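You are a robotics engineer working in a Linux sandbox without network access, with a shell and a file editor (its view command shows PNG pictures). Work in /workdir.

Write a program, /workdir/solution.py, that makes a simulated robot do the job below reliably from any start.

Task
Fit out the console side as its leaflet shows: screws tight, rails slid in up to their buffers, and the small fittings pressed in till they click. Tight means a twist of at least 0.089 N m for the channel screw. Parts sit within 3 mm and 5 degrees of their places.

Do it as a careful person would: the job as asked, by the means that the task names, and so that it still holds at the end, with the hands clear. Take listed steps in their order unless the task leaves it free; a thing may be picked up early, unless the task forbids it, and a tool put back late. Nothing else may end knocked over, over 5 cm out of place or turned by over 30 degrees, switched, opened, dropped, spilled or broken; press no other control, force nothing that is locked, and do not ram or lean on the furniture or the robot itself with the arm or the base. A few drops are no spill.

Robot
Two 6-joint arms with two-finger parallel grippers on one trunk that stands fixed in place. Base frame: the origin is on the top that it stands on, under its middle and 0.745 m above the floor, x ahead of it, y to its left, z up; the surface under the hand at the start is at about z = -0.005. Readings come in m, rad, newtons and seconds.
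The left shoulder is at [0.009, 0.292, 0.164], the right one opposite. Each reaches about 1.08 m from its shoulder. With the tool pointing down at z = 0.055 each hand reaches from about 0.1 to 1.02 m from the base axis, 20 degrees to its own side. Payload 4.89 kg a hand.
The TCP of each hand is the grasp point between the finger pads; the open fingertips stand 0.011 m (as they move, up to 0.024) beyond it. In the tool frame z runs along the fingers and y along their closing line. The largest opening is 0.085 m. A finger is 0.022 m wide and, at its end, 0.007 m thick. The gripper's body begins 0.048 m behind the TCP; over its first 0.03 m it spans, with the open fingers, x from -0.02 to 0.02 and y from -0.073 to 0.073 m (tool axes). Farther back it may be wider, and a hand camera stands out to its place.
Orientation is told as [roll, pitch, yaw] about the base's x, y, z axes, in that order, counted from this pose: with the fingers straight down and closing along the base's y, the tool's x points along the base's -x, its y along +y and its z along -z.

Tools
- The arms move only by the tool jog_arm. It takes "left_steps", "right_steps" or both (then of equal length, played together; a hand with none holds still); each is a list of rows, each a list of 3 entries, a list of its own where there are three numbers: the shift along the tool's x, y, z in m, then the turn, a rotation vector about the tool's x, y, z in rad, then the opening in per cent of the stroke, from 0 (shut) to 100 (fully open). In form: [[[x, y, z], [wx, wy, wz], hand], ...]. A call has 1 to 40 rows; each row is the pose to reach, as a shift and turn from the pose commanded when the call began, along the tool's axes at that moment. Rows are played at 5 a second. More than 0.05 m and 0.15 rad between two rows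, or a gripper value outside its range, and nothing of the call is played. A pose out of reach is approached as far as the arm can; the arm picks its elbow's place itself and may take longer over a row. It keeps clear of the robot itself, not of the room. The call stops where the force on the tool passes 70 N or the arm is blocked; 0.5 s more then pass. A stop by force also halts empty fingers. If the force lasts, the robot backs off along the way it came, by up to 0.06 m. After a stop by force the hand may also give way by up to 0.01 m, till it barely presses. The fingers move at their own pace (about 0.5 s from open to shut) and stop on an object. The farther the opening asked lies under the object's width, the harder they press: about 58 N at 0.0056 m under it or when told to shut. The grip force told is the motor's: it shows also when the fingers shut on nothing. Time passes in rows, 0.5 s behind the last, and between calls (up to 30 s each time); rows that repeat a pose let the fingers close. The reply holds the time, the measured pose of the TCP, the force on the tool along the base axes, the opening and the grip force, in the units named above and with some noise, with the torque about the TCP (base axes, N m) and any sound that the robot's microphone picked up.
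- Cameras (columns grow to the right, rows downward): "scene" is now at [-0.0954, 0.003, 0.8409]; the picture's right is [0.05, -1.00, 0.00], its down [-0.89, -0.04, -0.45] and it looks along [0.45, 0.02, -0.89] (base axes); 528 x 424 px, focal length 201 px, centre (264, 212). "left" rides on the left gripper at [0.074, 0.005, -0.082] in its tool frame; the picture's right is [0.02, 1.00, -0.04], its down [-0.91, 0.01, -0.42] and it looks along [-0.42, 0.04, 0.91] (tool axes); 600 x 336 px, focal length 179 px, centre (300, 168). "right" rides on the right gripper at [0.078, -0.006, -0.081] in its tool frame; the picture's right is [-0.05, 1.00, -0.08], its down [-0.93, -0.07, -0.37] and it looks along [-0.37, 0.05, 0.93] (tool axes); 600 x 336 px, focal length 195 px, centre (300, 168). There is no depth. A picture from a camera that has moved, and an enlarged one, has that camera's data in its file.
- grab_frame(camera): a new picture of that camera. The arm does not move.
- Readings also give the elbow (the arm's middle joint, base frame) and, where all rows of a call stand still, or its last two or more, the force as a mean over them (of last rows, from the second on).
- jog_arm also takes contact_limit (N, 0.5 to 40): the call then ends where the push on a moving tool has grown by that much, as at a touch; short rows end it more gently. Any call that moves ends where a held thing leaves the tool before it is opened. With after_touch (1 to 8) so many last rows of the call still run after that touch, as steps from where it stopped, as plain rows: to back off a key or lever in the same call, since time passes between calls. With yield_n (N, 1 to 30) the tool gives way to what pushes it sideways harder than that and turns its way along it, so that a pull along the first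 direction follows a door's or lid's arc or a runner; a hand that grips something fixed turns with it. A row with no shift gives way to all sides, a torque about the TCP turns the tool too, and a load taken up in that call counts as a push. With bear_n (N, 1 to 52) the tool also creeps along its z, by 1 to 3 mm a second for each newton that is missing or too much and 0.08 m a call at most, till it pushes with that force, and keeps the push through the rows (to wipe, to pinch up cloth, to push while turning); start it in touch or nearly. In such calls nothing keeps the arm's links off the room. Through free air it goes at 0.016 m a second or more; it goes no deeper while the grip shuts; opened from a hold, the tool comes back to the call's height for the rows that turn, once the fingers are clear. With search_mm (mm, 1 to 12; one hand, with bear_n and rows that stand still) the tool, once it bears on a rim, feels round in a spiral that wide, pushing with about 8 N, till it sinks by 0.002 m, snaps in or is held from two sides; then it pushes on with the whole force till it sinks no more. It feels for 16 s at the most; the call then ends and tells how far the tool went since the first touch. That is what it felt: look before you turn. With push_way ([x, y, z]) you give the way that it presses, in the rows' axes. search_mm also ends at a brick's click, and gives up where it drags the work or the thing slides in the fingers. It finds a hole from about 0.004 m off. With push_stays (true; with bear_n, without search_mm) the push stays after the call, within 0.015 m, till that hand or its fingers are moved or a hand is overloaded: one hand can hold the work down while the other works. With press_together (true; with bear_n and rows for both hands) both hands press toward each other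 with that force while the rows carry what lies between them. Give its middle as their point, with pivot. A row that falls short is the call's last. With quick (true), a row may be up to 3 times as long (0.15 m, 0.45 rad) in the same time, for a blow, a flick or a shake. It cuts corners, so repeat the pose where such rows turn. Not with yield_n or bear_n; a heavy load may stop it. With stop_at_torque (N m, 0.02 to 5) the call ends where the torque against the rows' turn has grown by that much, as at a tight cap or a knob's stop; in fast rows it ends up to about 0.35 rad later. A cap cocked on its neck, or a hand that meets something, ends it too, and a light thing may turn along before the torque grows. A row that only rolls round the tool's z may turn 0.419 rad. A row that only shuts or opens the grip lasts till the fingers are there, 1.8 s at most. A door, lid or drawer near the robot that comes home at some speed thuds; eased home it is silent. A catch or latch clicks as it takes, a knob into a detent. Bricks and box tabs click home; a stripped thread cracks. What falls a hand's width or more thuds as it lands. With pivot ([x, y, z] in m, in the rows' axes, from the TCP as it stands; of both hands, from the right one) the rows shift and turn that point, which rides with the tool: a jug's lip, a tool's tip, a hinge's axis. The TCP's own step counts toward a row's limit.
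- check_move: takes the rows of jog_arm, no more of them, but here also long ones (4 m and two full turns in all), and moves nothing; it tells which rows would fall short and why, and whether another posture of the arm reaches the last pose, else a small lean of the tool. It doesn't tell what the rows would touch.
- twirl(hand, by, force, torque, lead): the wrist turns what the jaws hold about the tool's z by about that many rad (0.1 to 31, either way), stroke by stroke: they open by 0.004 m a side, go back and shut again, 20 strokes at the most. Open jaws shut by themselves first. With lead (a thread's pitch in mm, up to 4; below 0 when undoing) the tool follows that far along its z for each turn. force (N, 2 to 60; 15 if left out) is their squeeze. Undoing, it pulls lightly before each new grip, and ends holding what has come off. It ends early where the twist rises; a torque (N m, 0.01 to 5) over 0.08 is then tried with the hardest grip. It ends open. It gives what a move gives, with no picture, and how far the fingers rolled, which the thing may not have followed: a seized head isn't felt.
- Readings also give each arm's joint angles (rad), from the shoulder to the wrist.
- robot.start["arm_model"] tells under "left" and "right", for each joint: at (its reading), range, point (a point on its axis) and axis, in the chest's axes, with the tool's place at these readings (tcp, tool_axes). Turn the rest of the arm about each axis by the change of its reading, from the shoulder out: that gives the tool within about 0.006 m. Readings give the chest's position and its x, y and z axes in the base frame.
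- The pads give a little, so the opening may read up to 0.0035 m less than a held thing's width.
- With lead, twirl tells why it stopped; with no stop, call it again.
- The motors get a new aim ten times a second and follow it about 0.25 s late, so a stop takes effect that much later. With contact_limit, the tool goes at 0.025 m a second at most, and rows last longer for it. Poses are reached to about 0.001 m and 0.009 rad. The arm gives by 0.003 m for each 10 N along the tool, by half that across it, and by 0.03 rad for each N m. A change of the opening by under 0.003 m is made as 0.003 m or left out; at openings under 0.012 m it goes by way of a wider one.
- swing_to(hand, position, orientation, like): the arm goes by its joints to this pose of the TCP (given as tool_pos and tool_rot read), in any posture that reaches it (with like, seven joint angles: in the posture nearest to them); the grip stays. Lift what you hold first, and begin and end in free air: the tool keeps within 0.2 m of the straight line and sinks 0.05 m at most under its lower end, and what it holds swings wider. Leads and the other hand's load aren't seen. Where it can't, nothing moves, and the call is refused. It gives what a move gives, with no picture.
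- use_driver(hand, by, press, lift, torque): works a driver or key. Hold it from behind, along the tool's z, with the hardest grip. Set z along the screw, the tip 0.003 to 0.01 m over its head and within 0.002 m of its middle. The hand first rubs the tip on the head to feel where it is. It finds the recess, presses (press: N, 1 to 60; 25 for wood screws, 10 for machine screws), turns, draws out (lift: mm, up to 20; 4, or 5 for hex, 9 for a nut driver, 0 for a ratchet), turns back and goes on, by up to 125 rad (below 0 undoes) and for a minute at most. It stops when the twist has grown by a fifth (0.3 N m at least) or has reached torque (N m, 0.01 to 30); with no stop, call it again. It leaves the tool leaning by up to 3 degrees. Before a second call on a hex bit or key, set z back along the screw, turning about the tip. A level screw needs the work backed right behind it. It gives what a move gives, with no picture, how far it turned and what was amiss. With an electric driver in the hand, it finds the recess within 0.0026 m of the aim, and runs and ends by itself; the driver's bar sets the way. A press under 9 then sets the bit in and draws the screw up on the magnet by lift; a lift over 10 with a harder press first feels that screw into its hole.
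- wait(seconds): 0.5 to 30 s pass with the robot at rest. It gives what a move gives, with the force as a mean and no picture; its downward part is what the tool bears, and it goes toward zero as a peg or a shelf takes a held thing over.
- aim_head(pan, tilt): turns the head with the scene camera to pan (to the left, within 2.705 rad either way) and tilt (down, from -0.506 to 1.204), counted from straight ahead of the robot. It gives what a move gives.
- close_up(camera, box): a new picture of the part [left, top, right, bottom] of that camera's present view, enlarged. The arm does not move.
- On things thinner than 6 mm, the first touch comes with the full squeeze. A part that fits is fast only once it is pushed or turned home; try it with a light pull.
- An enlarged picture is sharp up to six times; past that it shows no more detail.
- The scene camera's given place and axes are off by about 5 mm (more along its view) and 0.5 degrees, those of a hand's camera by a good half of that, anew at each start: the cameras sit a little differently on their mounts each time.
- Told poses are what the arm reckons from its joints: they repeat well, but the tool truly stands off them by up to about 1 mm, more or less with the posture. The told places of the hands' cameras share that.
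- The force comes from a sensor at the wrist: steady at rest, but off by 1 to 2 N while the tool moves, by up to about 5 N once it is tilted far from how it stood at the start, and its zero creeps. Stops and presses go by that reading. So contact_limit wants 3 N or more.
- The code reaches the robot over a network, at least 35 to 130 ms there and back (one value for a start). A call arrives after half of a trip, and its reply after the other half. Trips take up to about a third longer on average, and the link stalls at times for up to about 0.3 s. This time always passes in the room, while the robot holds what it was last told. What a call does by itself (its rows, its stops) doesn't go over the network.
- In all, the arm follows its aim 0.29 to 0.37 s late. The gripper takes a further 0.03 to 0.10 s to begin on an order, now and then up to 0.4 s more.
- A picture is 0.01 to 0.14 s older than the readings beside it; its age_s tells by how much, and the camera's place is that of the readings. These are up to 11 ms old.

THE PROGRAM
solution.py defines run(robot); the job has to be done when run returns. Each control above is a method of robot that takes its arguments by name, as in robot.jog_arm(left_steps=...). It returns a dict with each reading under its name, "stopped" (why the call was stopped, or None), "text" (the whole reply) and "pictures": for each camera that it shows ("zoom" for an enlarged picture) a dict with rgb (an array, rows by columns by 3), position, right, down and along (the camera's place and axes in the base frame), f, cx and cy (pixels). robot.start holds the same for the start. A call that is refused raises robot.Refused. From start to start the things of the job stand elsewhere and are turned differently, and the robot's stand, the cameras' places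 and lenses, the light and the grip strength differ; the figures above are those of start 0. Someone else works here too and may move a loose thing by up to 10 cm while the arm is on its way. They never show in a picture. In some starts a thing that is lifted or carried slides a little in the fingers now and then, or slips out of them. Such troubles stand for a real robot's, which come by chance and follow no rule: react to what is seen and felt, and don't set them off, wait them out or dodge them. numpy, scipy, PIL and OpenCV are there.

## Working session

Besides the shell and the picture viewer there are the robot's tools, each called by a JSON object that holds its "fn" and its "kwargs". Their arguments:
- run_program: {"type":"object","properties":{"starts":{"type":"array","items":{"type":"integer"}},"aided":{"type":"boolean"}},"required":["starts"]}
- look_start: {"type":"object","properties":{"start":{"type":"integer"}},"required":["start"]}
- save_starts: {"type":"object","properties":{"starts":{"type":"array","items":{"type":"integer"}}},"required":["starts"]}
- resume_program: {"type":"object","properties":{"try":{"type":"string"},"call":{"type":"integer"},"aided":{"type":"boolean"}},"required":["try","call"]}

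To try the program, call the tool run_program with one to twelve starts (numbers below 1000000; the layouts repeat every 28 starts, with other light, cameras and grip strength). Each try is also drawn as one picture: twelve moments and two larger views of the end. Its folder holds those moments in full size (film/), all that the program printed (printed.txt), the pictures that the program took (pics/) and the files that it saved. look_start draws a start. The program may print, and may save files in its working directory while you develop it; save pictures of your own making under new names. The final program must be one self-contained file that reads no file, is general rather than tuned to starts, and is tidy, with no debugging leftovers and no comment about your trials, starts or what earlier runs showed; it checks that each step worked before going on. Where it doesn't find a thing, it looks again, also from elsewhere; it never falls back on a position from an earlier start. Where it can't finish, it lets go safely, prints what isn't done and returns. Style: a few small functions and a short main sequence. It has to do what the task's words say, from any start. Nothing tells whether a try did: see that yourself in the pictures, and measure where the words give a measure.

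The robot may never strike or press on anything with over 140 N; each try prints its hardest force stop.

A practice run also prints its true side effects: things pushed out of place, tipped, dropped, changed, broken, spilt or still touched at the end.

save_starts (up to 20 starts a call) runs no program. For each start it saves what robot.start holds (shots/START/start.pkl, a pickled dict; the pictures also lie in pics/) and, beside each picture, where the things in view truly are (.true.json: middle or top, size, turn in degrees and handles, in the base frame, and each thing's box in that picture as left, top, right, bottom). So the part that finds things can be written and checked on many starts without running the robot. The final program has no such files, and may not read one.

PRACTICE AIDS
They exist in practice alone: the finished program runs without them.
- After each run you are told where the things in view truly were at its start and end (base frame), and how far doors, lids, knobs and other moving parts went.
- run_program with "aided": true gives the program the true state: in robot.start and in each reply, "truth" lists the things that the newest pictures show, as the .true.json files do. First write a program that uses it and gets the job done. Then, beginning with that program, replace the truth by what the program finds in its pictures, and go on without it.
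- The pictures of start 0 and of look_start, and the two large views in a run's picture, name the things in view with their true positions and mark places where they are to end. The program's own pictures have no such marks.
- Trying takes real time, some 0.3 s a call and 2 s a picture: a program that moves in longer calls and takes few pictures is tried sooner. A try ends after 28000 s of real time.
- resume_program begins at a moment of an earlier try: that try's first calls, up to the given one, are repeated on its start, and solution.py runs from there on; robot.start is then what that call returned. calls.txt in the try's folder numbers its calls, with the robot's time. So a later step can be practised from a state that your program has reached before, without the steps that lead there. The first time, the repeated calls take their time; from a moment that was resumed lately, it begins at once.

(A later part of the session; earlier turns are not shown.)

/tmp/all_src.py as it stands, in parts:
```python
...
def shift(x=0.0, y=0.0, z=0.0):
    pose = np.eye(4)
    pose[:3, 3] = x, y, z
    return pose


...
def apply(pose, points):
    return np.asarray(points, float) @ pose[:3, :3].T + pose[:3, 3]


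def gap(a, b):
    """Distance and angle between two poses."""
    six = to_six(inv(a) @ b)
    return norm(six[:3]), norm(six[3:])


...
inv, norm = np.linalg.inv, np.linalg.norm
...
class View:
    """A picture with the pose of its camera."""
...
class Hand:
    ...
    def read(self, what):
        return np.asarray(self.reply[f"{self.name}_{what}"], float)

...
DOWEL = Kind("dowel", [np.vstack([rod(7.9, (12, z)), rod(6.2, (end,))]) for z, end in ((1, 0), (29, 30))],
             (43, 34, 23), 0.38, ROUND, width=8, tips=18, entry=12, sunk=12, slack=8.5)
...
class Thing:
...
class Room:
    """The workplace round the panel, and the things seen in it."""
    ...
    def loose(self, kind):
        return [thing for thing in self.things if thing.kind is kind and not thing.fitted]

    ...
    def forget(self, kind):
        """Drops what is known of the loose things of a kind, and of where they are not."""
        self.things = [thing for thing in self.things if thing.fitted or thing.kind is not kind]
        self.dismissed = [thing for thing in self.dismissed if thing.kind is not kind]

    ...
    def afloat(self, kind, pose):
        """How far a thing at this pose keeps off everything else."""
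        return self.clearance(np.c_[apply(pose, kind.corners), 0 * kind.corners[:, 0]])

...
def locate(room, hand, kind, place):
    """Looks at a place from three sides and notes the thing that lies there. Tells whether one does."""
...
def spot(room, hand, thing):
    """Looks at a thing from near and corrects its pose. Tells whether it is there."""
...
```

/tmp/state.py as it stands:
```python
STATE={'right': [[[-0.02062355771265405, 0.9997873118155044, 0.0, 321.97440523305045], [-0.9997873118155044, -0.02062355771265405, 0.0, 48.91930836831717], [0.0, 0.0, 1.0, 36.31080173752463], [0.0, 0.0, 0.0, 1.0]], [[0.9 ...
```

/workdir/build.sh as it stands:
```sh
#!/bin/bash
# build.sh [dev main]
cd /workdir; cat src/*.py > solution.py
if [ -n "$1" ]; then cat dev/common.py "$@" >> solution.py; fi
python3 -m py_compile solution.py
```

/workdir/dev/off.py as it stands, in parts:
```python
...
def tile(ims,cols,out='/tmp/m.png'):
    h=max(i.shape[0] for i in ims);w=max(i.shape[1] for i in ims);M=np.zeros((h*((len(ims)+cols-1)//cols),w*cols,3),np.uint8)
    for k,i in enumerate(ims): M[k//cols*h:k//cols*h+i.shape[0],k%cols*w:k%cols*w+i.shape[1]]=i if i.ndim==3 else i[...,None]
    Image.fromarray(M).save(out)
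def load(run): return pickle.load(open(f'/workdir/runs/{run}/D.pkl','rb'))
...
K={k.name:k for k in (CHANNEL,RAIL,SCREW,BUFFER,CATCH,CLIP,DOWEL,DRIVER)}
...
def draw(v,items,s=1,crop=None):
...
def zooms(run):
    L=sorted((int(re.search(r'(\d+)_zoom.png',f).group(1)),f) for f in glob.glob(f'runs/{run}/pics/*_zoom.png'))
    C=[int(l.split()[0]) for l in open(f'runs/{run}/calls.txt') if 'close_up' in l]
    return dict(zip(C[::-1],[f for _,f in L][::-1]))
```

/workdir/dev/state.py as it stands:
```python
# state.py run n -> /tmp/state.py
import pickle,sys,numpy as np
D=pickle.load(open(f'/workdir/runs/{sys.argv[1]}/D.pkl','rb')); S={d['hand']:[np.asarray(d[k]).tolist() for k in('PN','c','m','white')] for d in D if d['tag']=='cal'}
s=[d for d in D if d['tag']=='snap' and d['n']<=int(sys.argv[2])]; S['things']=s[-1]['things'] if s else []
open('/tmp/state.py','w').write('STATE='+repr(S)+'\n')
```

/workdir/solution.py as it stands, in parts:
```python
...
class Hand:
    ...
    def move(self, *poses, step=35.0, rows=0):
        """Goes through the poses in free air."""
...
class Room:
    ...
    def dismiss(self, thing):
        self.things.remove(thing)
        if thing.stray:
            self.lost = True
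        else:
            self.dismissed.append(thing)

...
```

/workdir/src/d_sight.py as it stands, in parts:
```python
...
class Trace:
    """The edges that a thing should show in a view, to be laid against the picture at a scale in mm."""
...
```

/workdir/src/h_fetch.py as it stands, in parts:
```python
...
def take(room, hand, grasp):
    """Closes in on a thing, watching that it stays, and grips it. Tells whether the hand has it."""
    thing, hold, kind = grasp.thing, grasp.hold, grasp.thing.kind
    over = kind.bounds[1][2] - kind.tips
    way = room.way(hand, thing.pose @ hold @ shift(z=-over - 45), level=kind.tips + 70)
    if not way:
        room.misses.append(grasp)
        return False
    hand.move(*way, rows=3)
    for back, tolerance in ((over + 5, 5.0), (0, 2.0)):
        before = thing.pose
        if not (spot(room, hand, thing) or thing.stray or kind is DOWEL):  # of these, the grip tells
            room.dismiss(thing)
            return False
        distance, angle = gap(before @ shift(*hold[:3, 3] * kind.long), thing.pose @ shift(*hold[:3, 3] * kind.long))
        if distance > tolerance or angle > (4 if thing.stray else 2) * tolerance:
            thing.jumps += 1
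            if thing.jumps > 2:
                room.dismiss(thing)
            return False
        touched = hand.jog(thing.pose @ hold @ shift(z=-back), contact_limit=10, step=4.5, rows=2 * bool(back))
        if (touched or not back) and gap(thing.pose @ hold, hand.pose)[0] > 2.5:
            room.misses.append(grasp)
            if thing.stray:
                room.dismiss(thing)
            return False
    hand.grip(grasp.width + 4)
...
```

View /tmp/m2.png

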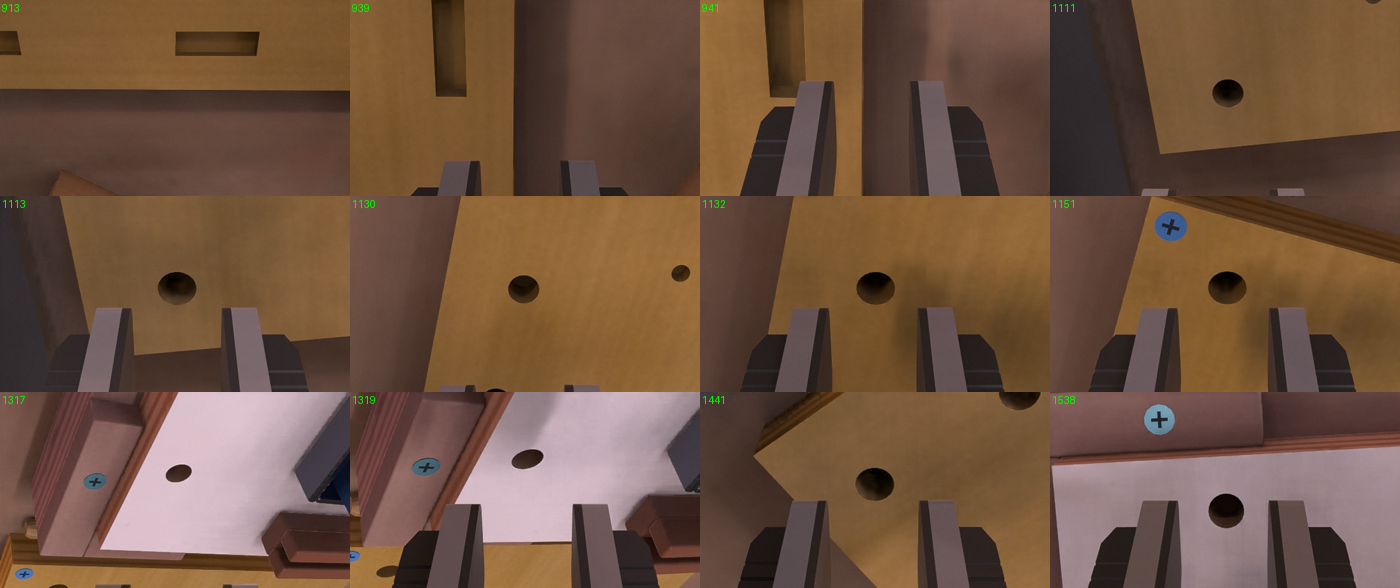

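```bash
cd /workdir && cat dev/state2.py && time python3 dev/state2.py 084_start616 1 && cat /tmp/state.py | cut -c1-600; grep -n "def look" -A16 src/*.py | head -70; grep -n "^class View" -A16 src/a_base.py
```

```text
# state2.py run  -> /tmp/state.py from a PLAIN run's pictures (all but the last N dowels fitted)
exec(open('/workdir/dev/off.py').read())
run=sys.argv[1]; num=lambda f:int(re.search(r'(\d+)_\w+.png',f)[1])
def pic(f):
    p=json.load(open(f[:-4]+'.json')); p['rgb']=np.array(Image.open(f).convert('RGB')); return p
Q={c:[f for f in sorted(glob.glob(f'runs/{run}/pics/*_{c}.png'),key=num) if num(f)>0] for c in('left','right','scene','zoom')}
class R:
    def grab_frame(camera): return dict(pictures={camera:pic(Q[camera].pop(0))})
    def close_up(camera,box): return dict(pictures={'zoom':pic(Q['zoom'].pop(0))})
rough,white=find_panel(R); S={}
for name in('right','left'):
    class H:
        robot=R; mount=pose=np.eye(4)
        def move(*a):pass
        def settle():pass
    H.name=name; calibrate(H,rough); rough=H.panel; S[name]=[H.panel.tolist(),H.correction.tolist(),None,white.tolist()]; print(six(H.panel),to_six(H.correction))
S['things']=[(k.name,(rough@s).tolist(),True,0) for k in SEATS for s in SEATS[k]][:-int(sys.argv[2])]
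open('/tmp/state.py','w').write('STATE='+repr(S)+'\n')
[321.97  48.92  36.31   0.     0.   -91.18] [ 2.51  0.63 -0.84 -0.03 -0.02 -0.03]
[321.53  49.11  35.86   0.     0.   -91.18] [-3.37 -3.28 -4.2  -0.07  0.09  0.22]
STATE={'right': [[[-0.02062355771265405, 0.9997873118155044, 0.0, 321.97440523305045], [-0.9997873118155044, -0.02062355771265405, 0.0, 48.91930836831717], [0.0, 0.0, 1.0, 36.31080173752463], [0.0, 0.0, 0.0, 1.0]], [[0.9999998163577251, 0.0005040679484954964, -0.0003364521056574048, 2.506674211807699], [-0.0005038911895988467, 0.9999997351085749, 0.0005252394207756499, 0.6324165955871364], [0.00033671677289143014, -0.0005250697890677227, 0.9999998054617468, -0.842019262073208], [0.0, 0.0, 0.0, 1.0]], None, [1.0673671960830688, 0.9428417682647705, 0.9897909760475159]], 'left': [[[-0.02057494133
src/a_base.py:274:    def look(self, points, margin):
src/a_base.py-275-        """A picture from the hand's camera, enlarged round the points."""
src/a_base.py-276-        area = self.view_from(self.pose).box_round(points, margin)
src/a_base.py-277-        picture = self.robot.close_up(camera=self.name, box=area)["pictures"]["zoom"]
src/a_base.py-278-        return View(picture, self.correction, self.white, finger_solids(self.pose, self.width))
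--
src/f_room.py:91:    def look(self, hand, points, margin=12):
src/f_room.py-92-        view = hand.look(points, margin)
src/f_room.py-93-        view.screens += [planes_of(box(*np.transpose(self.FIXTURES[name]))) @ inv(self.panel)
src/f_room.py-94-                         for name in ("jig", "panel", "tray")]
src/f_room.py-95-        view.screens += [planes_of(box(*np.transpose(solid))) @ inv(thing.pose) for thing in self.things
src/f_room.py-96-                         if thing.fitted and thing.kind is CHANNEL for solid in CHANNEL.boxes]
src/f_room.py-97-        return view
src/f_room.py-98-
src/f_room.py-99-    def clearance(self, balls, without=None):
src/f_room.py-100-        """How far the balls keep off everything but the one thing."""
src/f_room.py-101-        blocks = [(self.panel, *bounds) for bounds in self.FIXTURES.values()]
src/f_room.py-102-        blocks += [(thing.pose, low - thing.margin, high + thing.margin)
src/f_room.py-103-                   for thing in self.things if thing is not without for low, high in thing.kind.boxes]
src/f_room.py-104-        poses, low, high = (np.array(column, float) for column in zip(*blocks))
src/f_room.py-105-        local = (balls[:, :3] - poses[:, None, :3, 3]) @ poses[:, :3, :3]
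src/f_room.py-106-        outside = np.maximum(low[:, None] - local, local - high[:, None])
src/f_room.py-107-        return (norm(np.maximum(outside, 0), axis=2) + np.minimum(outside.max(2), 0) - balls[:, 3]).min()
81:class View:
82-    """A picture with the pose of its camera."""
83-
84-    def __init__(self, picture, correction=np.eye(4), white=1.0, screens=()):
85-        self.rgb = (np.asarray(picture["rgb"]) / white).astype(np.float32)
86-        self.screens = list(screens)  # solids that may hide a part of a thing
87-        self.f = picture["f"]
88-        self.centre = np.array([picture["cx"], picture["cy"]]) - 0.5
89-        self.size = np.array(self.rgb.shape[1::-1])
90-        axes = np.column_stack([picture[k] for k in ("right", "down", "along")])
91-        self.told = shift(*1000 * np.asarray(picture["position"]))
92-        self.told[:3, :3] = Rotation.from_matrix(axes).as_matrix()
93-        self.pose = self.told @ correction
94-
95-    def project(self, points):
96-        local = apply(inv(self.pose), points)
97-        return self.centre + self.f * local[..., :2] / np.maximum(local[..., 2:], 1.0)
real	0m1.306s
user	0m1.350s
sys	0m0.069s
```

```bash
cd /workdir && cat > /tmp/t616.py <<'E'
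exec(open('/workdir/dev/off.py').read()); exec(open('/tmp/state.py').read())
Z=zooms('084_start616'); PN,corr,_,white=STATE['left']; PN=np.array(PN); corr=np.array(corr); white=np.array(white)
room=Room(PN); room.things=[Thing(K[k],np.array(p),f,m) for k,p,f,m in STATE['things'] if k!='dowel']
def pic(f):
    p=json.load(open(f[:-4]+'.json')); p['rgb']=np.array(Image.open(f).convert('RGB')); return p
class H:
    def __init__(s,q): s.q=list(q)
    def look(s,*a): return View(pic(Z[s.q.pop(0)]),corr,white)
true=shift(199,-137,-1)
print('true',apply(inv(PN),true[:3,3]))
room.face=lambda *a,**k:True
ims=[]
for loc,sp in (((1628,1630,1633),(1655,1657)),((1555,1558,1561),(1582,1584)),((998,1001,1004),(1026,1028)),((1199,1202,1205),(1226,1228)),((1244,1247,1250),(1272,1274))):
    loc=[n if n in Z else n-1 for n in loc]
    room.forget(DOWEL)
    print('locate',locate(room,H(loc),DOWEL,true))
    if not room.loose(DOWEL): continue
    t=room.loose(DOWEL)[0]; print('  ',apply(inv(PN)@t.pose,DOWEL.middle),round(Room(PN).afloat(DOWEL,t.pose),1))
    for n in sp:
        v=room.look(H([n]),None); n0=len(Trace(DOWEL,t.pose,v,.35).points); v2=H([n]).look(); n1=len(Trace(DOWEL,t.pose,v2,.35).points)
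        b=t.pose; s=spot(room,H([n]),t); print('  ',n,s,apply(inv(PN)@t.pose,DOWEL.middle),np.round(gap(b,t.pose),1),round(Room(PN).afloat(DOWEL,t.pose),1),'pts',n0,n1)
        ims.append(draw(v,[(DOWEL,b),(DOWEL,t.pose)],s=.6))
tile(ims[:8],4)
E
time python3 /tmp/t616.py; grep -n "def refit" -A16 src/d_sight.py
```

```text
true [ 188.59 -118.67  -36.86]
locate True
   [ 188.65 -118.51  -37.22] 0.0
   1655 True [ 188.2  -118.45  -37.22] [0.3 0.8] 0.0 pts 87 87
   1657 True [ 191.93 -113.38  -37.22] [6.6 1.9] -1.7 pts 89 89
locate False
locate True
   [ 188.45 -118.71  -37.99] 0.0
   1026 True [ 188.49 -118.81  -37.99] [0.1 0.1] 0.0 pts 88 88
   1028 True [ 192.53 -113.2   -37.99] [6.9 0.4] -1.5 pts 89 89
locate True
   [ 188.45 -118.57  -37.89] 0.0
   1226 True [ 188.47 -118.72  -37.89] [0.2 0.6] 0.0 pts 87 87
   1228 True [ 192.6  -118.53  -37.89] [4.2 0.3] -1.7 pts 85 85
locate False
126:def refit(kind, views, guess, frame, near, far, pitches=(0,)):
127-    """A fit within the spread `near`, unless one within the spread `far` round one of the pitches is much clearer."""
128-    close = clearest(fit(kind, views, guess, frame, np.multiply(near, share)) for share in (0.35, 1))
129-    wide = clearest(fit(kind, views, frame @ turn(y=pitch) @ inv(frame) @ guess, frame, far) for pitch in pitches)
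130-    if wide[1] < close[1] + 0.1:
131-        return close
132-    return clearest([wide, fit(kind, views, wide[0], frame, np.multiply(far, 0.4))])
133-
134-
135-def clearness(traces, pose):
136-    """How much better the edges lie on the pictures at this pose than a little beside it."""
137-    gains = []
138-    for trace in traces:
139-        beside = [shift(*6 * trace.scale * trace.view.pose[:3, :2] @ (np.cos(a), np.sin(a)))
140-                  for a in np.arange(8) * np.pi / 4]
141-        edges, tints = trace.evidence(np.array([np.eye(4)] + beside) @ pose)
142-        inner = trace.view.project(apply(pose, 0.7 * trace.points + 0.3 * trace.points.mean(0)))
real	0m43.593s
user	0m43.542s
sys	0m0.152s
```

View /tmp/m.png

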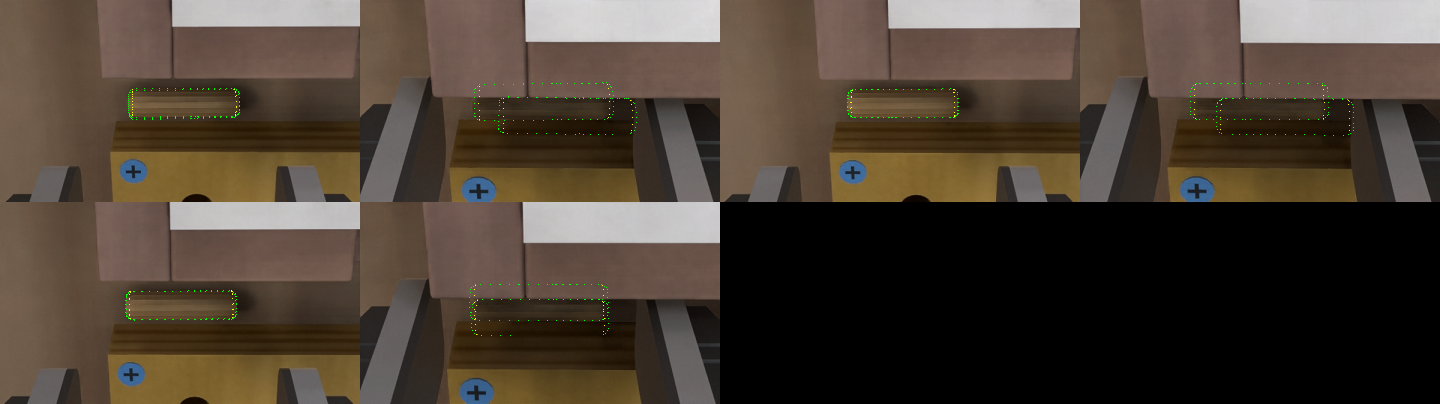

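```bash
cd /workdir && python3 - <<'E'
p='src/h_fetch.py'; s=open(p).read()
old='''    hand.move(*way, rows=3)
    for back, tolerance in ((over + 5, 5.0), (0, 2.0)):
        before = thing.pose
        if not (spot(room, hand, thing) or thing.stray or kind is DOWEL):  # of these, the grip tells
            room.dismiss(thing)
            return False
        distance, angle = gap(before @ shift(*hold[:3, 3] * kind.long), thing.pose @ shift(*hold[:3, 3] * kind.long))
'''
new='''    hand.move(*way, rows=3)
    confirmed = False  # a small stray thing then needs no look from nearer, where an edge may hide it
    for back, tolerance in ((over + 5, 5.0), (0, 2.0)):
        before = thing.pose
        seen = confirmed or spot(room, hand, thing)
        if not (seen or thing.stray or kind is DOWEL):  # of these, the grip tells
            room.dismiss(thing)
            return False
        distance, angle = gap(before @ shift(*hold[:3, 3] * kind.long), thing.pose @ shift(*hold[:3, 3] * kind.long))
        confirmed = seen and thing.stray and not kind.long and distance < 1 and angle < 3
'''
assert s.count(old)==1; open(p,'w').write(s.replace(old,new))
E
./build.sh && python3 -c "import solution" && diff solution.py bak/solution_ctx13b.py; cp solution.py bak/solution_ctx14a.py
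```

```text
1364d1363
<     confirmed = False  # a small stray thing then needs no look from nearer, where an edge may hide it
1367,1368c1366
<         seen = confirmed or spot(room, hand, thing)
<         if not (seen or thing.stray or kind is DOWEL):  # of these, the grip tells
---
>         if not (spot(room, hand, thing) or thing.stray or kind is DOWEL):  # of these, the grip tells
1372d1369
<         confirmed = seen and thing.stray and not kind.long and distance < 1 and angle < 3
```

{"fn": "run_program", "kwargs": {"starts": [616,624,625]}}

```text
start 616: the program ran to its end; ended at 1284 s after 856 calls; force stops 0; side effects: none; picture: runs/085_start616/film.png
truly, at the start (base frame, m): runner channel middle [0.219, 0.39, 0.007], turned -83.0 degrees; runner rail middle [0.395, 0.377, 0.017], turned -75.0 degrees; runner channel middle [0.287, 0.389, 0.007], turned -85.0 degrees; runner rail middle [0.462, 0.373, 0.017], turned -77.0 degrees; runner buffer middle [0.293, -0.17, 0.021], turned -91.0 degrees; release catch middle [0.336, -0.221, 0.016], turned -91.0 degrees; panel clip middle [0.291, -0.28, 0.016], turned -1.0 degrees; runner buffer middle [0.292, -0.21, 0.021], turned -90.0 degrees; release catch middle [0.334, -0.311, 0.016], turned -91.0 degrees; panel clip middle [0.289, -0.345, 0.016], turned -1.0 degrees; electric cross screwdriver middle [0.456, -0.265, 0.154], turned -121.0 degrees; way bar (green end pushed in: it drives in; red: o middle [0.453, -0.263, 0.103], slid to 0.005 (shut -0.005, open 0.005); cross screwdriver middle [0.5, -0.194, 0.096], turned -121.0 degrees; electric cross screwdriver shaft middle [0.457, -0.266, 0.05], turned to 0.1 degrees (shut 0.0, open 360.0); console side leaflet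 middle [0.601, 0.112, 0.127], turned -99.0 degrees; tool block middle [0.479, -0.229, 0.03], turned -121.0 degrees
truly, at the end (base frame, m): runner channel middle [0.368, 0.069, 0.04], turned -91.0 degrees; runner rail middle [0.278, 0.08, 0.052], turned -91.0 degrees; runner channel middle [0.278, 0.071, 0.04], turned -91.0 degrees; runner rail middle [0.367, 0.078, 0.052], turned -91.0 degrees; runner buffer middle [0.275, -0.042, 0.05], turned -91.0 degrees; release catch middle [0.279, 0.13, 0.056], turned -91.0 degrees; panel clip middle [0.274, -0.081, 0.042], turned 89.0 degrees; runner buffer middle [0.365, -0.044, 0.05], turned -91.0 degrees; release catch middle [0.368, 0.128, 0.056], turned -91.0 degrees; panel clip middle [0.364, -0.083, 0.042], turned 89.0 degrees; channel screw middle [0.279, 0.141, 0.035], turned -139.0 degrees; fluted dowel middle [0.432, 0.156, 0.039], turned -93.0 degrees; fluted dowel middle [0.429, 0.046, 0.039], turned -89.0 degrees; fluted dowel middle [0.427, -0.064, 0.039], turned -87.0 degrees; console side leaflet middle [0.601, 0.112, 0.127], turned -99.0 degrees; console side middle [0.322, 0.049, 0.028], turned -91.0 degrees
truly, parts that move: way bar (green end pushed in: it drives in; red: o slides from -5 (shut) to 5 (open) mm: 5 at the start, 5 to 5 on the way, 5 at the end; electric cross screwdriver shaft turns from 0 (shut) to 360 (open) degrees: 0.1 at the start, -7533.9 to 0.1 on the way, -7533.9 at the end
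The console side is fitted out.

start 624: the program ran to its end; ended at 1277 s after 827 calls; force stops 0; side effects: none; picture: runs/085_start624/film.png
truly, at the start (base frame, m): runner channel middle [0.2, 0.369, 0.009], turned -86.0 degrees; runner rail middle [0.366, 0.391, 0.018], turned -86.0 degrees; runner channel middle [0.29, 0.381, 0.009], turned -84.0 degrees; runner rail middle [0.462, 0.416, 0.018], turned -90.0 degrees; runner buffer middle [0.368, -0.18, 0.023], turned -68.0 degrees; release catch middle [0.404, -0.216, 0.017], turned -84.0 degrees; panel clip middle [0.366, -0.28, 0.017], turned 6.0 degrees; runner buffer middle [0.367, -0.231, 0.023], turned -97.0 degrees; release catch middle [0.413, -0.305, 0.017], turned -84.0 degrees; panel clip middle [0.373, -0.345, 0.017], turned 6.0 degrees; channel screw middle [0.309, -0.196, 0.014], turned -84.0 degrees; channel screw middle [0.314, -0.245, 0.014], turned -84.0 degrees; channel screw middle [0.32, -0.295, 0.014], turned -84.0 degrees; channel screw middle [0.325, -0.345, 0.014], turned -84.0 degrees; fluted dowel middle [0.263, -0.175, 0.015], turned -84.0 degrees; fluted dowel middle [0.268, -0.215, 0.015], turned -84.0 degrees
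truly, at the end (base frame, m): runner channel middle [0.397, 0.076, 0.042], turned -84.0 degrees; runner rail middle [0.306, 0.076, 0.054], turned -84.0 degrees; runner channel middle [0.307, 0.066, 0.042], turned -84.0 degrees; runner rail middle [0.396, 0.085, 0.054], turned -84.0 degrees; runner buffer middle [0.319, -0.046, 0.051], turned -84.0 degrees; release catch middle [0.3, 0.126, 0.058], turned -84.0 degrees; panel clip middle [0.324, -0.085, 0.043], turned 96.0 degrees; runner buffer middle [0.409, -0.036, 0.051], turned -84.0 degrees; release catch middle [0.39, 0.135, 0.058], turned -84.0 degrees; panel clip middle [0.413, -0.075, 0.043], turned 96.0 degrees; channel screw middle [0.3, 0.136, 0.037], turned -154.0 degrees; fluted dowel middle [0.449, 0.171, 0.04], turned -83.0 degrees; fluted dowel middle [0.461, 0.062, 0.041], turned -80.0 degrees; fluted dowel middle [0.473, -0.048, 0.041], turned -86.0 degrees; console side middle [0.354, 0.05, 0.029], turned -84.0 degrees; console side leaflet middle [0.641, 0.224, 0.129], turned -82.0 degrees
truly, parts that move: way bar (green end pushed in: it drives in; red: o slides from -5 (shut) to 5 (open) mm: 5 at the start, 5 to 5 on the way, 5 at the end; electric cross screwdriver shaft turns from 0 (shut) to 360 (open) degrees: 0.1 at the start, 0.1 to 0.1 on the way, 0.1 at the end
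The console side is fitted out.

start 625: the program ran to its end; ended at 1301 s after 868 calls; force stops 0; side effects: none; picture: runs/085_start625/film.png
truly, at the start (base frame, m): runner channel middle [0.241, 0.362, 0.008], turned -86.0 degrees; runner rail middle [0.397, 0.344, 0.018], turned -91.0 degrees; runner channel middle [0.319, 0.356, 0.008], turned -93.0 degrees; runner rail middle [0.482, 0.33, 0.018], turned -109.0 degrees; runner buffer middle [0.269, -0.195, 0.022], turned -102.0 degrees; release catch middle [0.307, -0.25, 0.017], turned -97.0 degrees; panel clip middle [0.257, -0.304, 0.017], turned -7.0 degrees; runner buffer middle [0.271, -0.237, 0.022], turned -123.0 degrees; release catch middle [0.297, -0.339, 0.017], turned -97.0 degrees; panel clip middle [0.249, -0.369, 0.017], turned -7.0 degrees; channel screw middle [0.22, -0.209, 0.014], turned -97.0 degrees; channel screw middle [0.214, -0.259, 0.014], turned -97.0 degrees; fluted dowel middle [0.17, -0.259, 0.015], turned -97.0 degrees; fluted dowel middle [0.166, -0.298, 0.015], turned -97.0 degrees; fluted dowel middle [0.161, -0.338, 0.015], turned -97.0 degrees; fluted dowel middle [0.156, -0.378, 0.015], turned -97.0 degrees
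truly, at the end (base frame, m): runner channel middle [0.366, 0.036, 0.041], turned -97.0 degrees; runner rail middle [0.277, 0.056, 0.053], turned -97.0 degrees; runner channel middle [0.277, 0.046, 0.041], turned -97.0 degrees; runner rail middle [0.366, 0.045, 0.053], turned -97.0 degrees; runner buffer middle [0.263, -0.066, 0.051], turned -97.0 degrees; release catch middle [0.283, 0.106, 0.057], turned -97.0 degrees; panel clip middle [0.259, -0.104, 0.043], turned 83.0 degrees; runner buffer middle [0.352, -0.076, 0.051], turned -97.0 degrees; release catch middle [0.372, 0.095, 0.057], turned -97.0 degrees; panel clip middle [0.348, -0.115, 0.043], turned 83.0 degrees; channel screw middle [0.285, 0.116, 0.036], turned -162.0 degrees; fluted dowel middle [0.438, 0.117, 0.04], turned -93.0 degrees; fluted dowel middle [0.425, 0.008, 0.04], turned -102.0 degrees; fluted dowel middle [0.412, -0.101, 0.04], turned -99.0 degrees; console side leaflet middle [0.614, 0.11, 0.128], turned -95.0 degrees; console side middle [0.319, 0.02, 0.029], turned -97.0 degrees
truly, parts that move: way bar (green end pushed in: it drives in; red: o slides from -5 (shut) to 5 (open) mm: 5 at the start, 5 to 5 on the way, 5 at the end; electric cross screwdriver shaft turns from 0 (shut) to 360 (open) degrees: 0.1 at the start, -7526.4 to 0.1 on the way, -7526.4 at the end
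The console side is fitted out.
```

```bash
cd /workdir && cat build.sh && ls dev; grep -l STATE dev/*.py; for f in $(grep -l "STATE\[" dev/*.py | head -3); do echo "== $f"; head -50 $f | cut -c1-220; done
```

```text
#!/bin/bash
# build.sh [dev main]
cd /workdir; cat src/*.py > solution.py
if [ -n "$1" ]; then cat dev/common.py "$@" >> solution.py; fi
python3 -m py_compile solution.py
anyb.py
ba0.py
base0.py
bench.py
cand.py
chg.py
common.py
dow.py
dow2.py
endst.py
ev.sh
fits.py
lg.sh
log.py
m1.py
m2.py
m3.py
m4.py
m5.py
m6.py
m_parts.py
m_reach.py
off.py
plans.py
rnd.py
slides.py
state.py
state2.py
sub.py
surv.py
t1.py
t10.py
t11.py
t12.py
t13.py
t14.py
t15.py
t16.py
t17.py
t2.py
t3.py
t4.py
t6.py
t9.py
dev/log.py
dev/state.py
dev/state2.py
dev/t1.py
== dev/log.py
# ---- logging wrappers (development only)
import sys as _sys, traceback as _tb
TN={CHANNEL:('runner channel',3.75),RAIL:('runner rail',13),SCREW:('channel screw',8),BUFFER:('runner buffer',10.5),CATCH:('release catch',5),CLIP:('panel clip',5),DOWEL:('fluted dowel',15),DRIVER:('electric cross screwd
_L=[]; _D=[]; _S={}
import time as _time; _t0=_time.time()
def log(*a): _L.append('#%d '%_S['r'].n+' '.join(str(x) for x in a))
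def note(*a): log('!!',*a); print('#%d'%_S['r'].n,*a)
def _r(v,n=1): return '['+' '.join('%.*f'%(n,x) for x in v)+']'
def _truth(kind,P):
    T=[(shift(*1000*np.array(t['centre']))@turn(z=t['yaw']-90*(kind is CLIP)),t['tilt']) for t in _S['r'].now if kind in TN and t['name']==TN[kind][0]]
    if not T: return ''
    Q,t=min(T,key=lambda t:gap(t[0],P)[0]); e=to_six(inv(P@shift(z=TN[kind][1]))@Q)
    return 'true'+_r(e[[0,1,2,5]] if kind.turns!=ROUND else e[:3])+'t%d'%t
_refit=refit
def refit(kind,views,guess,frame,*spread):
    P,q=_refit(kind,views,guess,frame,*spread); who=_sys._getframe(1).f_code.co_name.replace('<genexpr>','spot')
    log(' ',who,kind.name,'%.2f'%q,_r(to_six(inv(guess)@P)),_truth(kind,P))
    _D.append(dict(tag=who,n=_S['r'].n,kind=kind.name,v=[dict(pack(v),rgb=cv2.imencode('.png',np.clip(v.rgb,0,255).astype(np.uint8))[1],screens=v.screens) for v in views],guess=guess,frame=frame,spread=spread,P=P,q=q,T=_
    return P,q
_find=find
def find(kind,views,panel,grounds,rest,count):
    F=_find(kind,views,panel,grounds,rest,count); log(' find',kind.name,*['%.2f'%q+_r(apply(inv(panel),P[:3,3])[:2],0) for P,q in sorted(F,key=lambda r:-r[1])[:9] if q>.3])
    _D.append(dict(tag='find',n=_S['r'].n,kind=kind.name,v=[dict(pack(view),rgb=cv2.imencode('.png',np.clip(view.rgb,0,255).astype(np.uint8))[1],screens=view.screens) for view in views],PN=panel,grounds=grounds,rest=rest
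    return F
_hi=Hand.__init__
def _hinit(s,robot,name): _hi(s,robot,name); _S[name]=s
Hand.__init__=_hinit
def _ljog(s,*poses,**kw):
    r=_jog(s,*poses,**kw); x=extra(s.reply).replace('the force on the tool changed by as much as was asked; the commanded pose now lies on the row\'s line, as far along as the tool got','touch')
    o={k:v for k,v in kw.items() if k in('bear_n','search_mm','contact_limit')}
    if x or o: log('   jog',s.name[0],_r(apply(inv(s.panel if s.panel is not None else np.eye(4)),(s.load_pose if s.load else s.pose)[:3,3])),'F',_r(s.read('contact_force'),0),'w%.1f'%s.width,*['%s=%s'%(k[:4],v) for k,v 
    if r and 'as much as' not in r and 'search_mm' not in kw or 'leant' in x or 'thud' in x: note('STOP',x[:120])
    return r
Hand.jog=_ljog
_ti=Trouble.__init__
def _tinit(s,*a): _ti(s,*a); note('TROUBLE',str(a[0])[:100])
Trouble.__init__=_tinit
def _wrap(name,f):
    g=globals()[name]
    def w(*a,**k):
        r=g(*a,**k); f(r,*a,**k); return r
    globals()[name]=w
def _p(P):
    P=inv(_S['left'].panel)@P; return _r([*P[:3,3],np.degrees(np.arccos(np.clip(P[2,2],-1,1))),np.degrees(np.arctan2(P[1,2],P[0,2])) if abs(P[2,2])<.999 else heading(P)],0)
_wrap('plan_grasp',lambda r,room,hand,kind,*a:note('no plan',kind.name) if not r[0] else log('PLAN',kind.name,'at',_p(r[0].pose),'tool',_p(r[0].pose@r[0].hold@DOWN),'c%.0f w%.0f'%(r[0].cost,r[0].width),'goal',_p(r[1]),'t
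def _ap(r,room,kind,views,point):
    log('LOCATE',kind.name,'%.2f'%r[1],*([] if r[0] is None else [_p(r[0]),_truth(kind,r[0])])); keep('any',*views,what=kind.name,point=point,P=r[0],q=r[1]); _snap(room)
_wrap('any_pose',_ap)
_wrap('shows_hole',lambda r,*a:log('hole',r))
_wrap('changes',lambda r,room,*a:log('CHANGES',*['%.1f'%s+_r(six(inv(room.panel)@p)[[0,1,2]],0) for p,s in r[:3]]))
```

```bash
cd /workdir && nproc && for r in 083 084 085; do for d in runs/${r}_*; do echo -n "$(stat -c %y $d/film.png | cut -c12-16) "; done; echo; done; cat dev/t14.py; grep -n "def restore" -A16 dev/log.py | cut -c1-260; tail -22 dev/log.py | cut -c1-200
```

```text
2
00:00 00:00 00:00 00:00 00:00 00:00 00:00 00:00 00:00 00:00 00:00 00:00 
00:00 00:00 00:00 00:00 00:00 00:00 00:00 00:00 00:00 00:00 00:00 00:00 
00:00 00:00 00:00 
def trial(robot):
    room,hand,right=restore(robot)
    take_stock(room,hand,right,DOWEL); room.lost=True
    seat=(hand.panel@SEATS[DOWEL])[-2]
    clear_hand(room,hand,DOWEL,seat); print(room.lost,[_p(t.pose) for t in room.loose(DOWEL)],_truth(DOWEL,seat))
    fit_part(room,hand,DOWEL,seat); room.face(hand,seat[:3,3],200); room.look(hand,apply(seat,DOWEL.corners)); print('done',_truth(DOWEL,seat)); stand_down(hand)
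72:def restore(robot):
73-    K={k.name:k for k in list(SEATS)+[DRIVER,STAND,LEAFLET]}; H=[]
74-    for n in('left','right'):
75-        r=robot.wait(seconds=.5); r['pictures']=robot.grab_frame(camera=n)['pictures']; robot.start=r; h=Hand(robot,n); H.append(h)
76-        h.opening=min(85,h.width) if h.read('finger_force')<5 else 0
77-        h.panel,h.correction,h.mount,h.white=[h.mount if x is None else np.array(x) for x in STATE[n]]
78-    room=Room(H[0].panel)
79-    def ortho(p): p=np.array(p); p[:3,:3]=Rotation.from_matrix(p[:3,:3]).as_matrix(); return p
80-    room.things=[Thing(K[k],ortho(p),f,m) for k,p,f,m in STATE['things']]
81-    return room,*H
82-def keep(tag,*vs,**k): _D.append(dict(tag=tag,n=_S['r'].n,kind='',v=[dict(pack(v),rgb=cv2.imencode('.png',np.clip(v.rgb,0,255).astype(np.uint8))[1],screens=v.screens) for v in vs],T=_S['r'].now,**k))
83-def _tp(): return [_r(to_six(inv(_S['left'].panel)@shift(*1000*np.array(t['centre'])))[:2]) for t in _S['r'].now if t['name']=='console side']
84-_wrap('follow_panel',lambda r,room,hand,*o:log('FOLLOW',_r(six(hand.panel)[[0,1,5]]),'true',*_tp()))
85-TN[STAND]=('tool block',29)
86-_note=note
87-def note(*a):
88-    _S['notes']=_S.get('notes',0)+1
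_fp=fit_part
def fit_part(room,hand,kind,seat): _snap(room); log('PART',kind.name); return _fp(room,hand,kind,seat)
_ts=tighten_screws
def tighten_screws(room,*a): _snap(room); log('PART driver'); return _ts(room,*a)
def restore(robot):
    K={k.name:k for k in list(SEATS)+[DRIVER,STAND,LEAFLET]}; H=[]
    for n in('left','right'):
        r=robot.wait(seconds=.5); r['pictures']=robot.grab_frame(camera=n)['pictures']; robot.start=r; h=Hand(robot,n); H.append(h)
        h.opening=min(85,h.width) if h.read('finger_force')<5 else 0
        h.panel,h.correction,h.mount,h.white=[h.mount if x is None else np.array(x) for x in STATE[n]]
    room=Room(H[0].panel)
    def ortho(p): p=np.array(p); p[:3,:3]=Rotation.from_matrix(p[:3,:3]).as_matrix(); return p
    room.things=[Thing(K[k],ortho(p),f,m) for k,p,f,m in STATE['things']]
    return room,*H
def keep(tag,*vs,**k): _D.append(dict(tag=tag,n=_S['r'].n,kind='',v=[dict(pack(v),rgb=cv2.imencode('.png',np.clip(v.rgb,0,255).astype(np.uint8))[1],screens=v.screens) for v in vs],T=_S['r'].now,**k))
def _tp(): return [_r(to_six(inv(_S['left'].panel)@shift(*1000*np.array(t['centre'])))[:2]) for t in _S['r'].now if t['name']=='console side']
_wrap('follow_panel',lambda r,room,hand,*o:log('FOLLOW',_r(six(hand.panel)[[0,1,5]]),'true',*_tp()))
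TN[STAND]=('tool block',29)
_note=note
def note(*a):
    _S['notes']=_S.get('notes',0)+1
    (_note if _S['notes']<8 else lambda *a:log('!!',*a))(*a)
```

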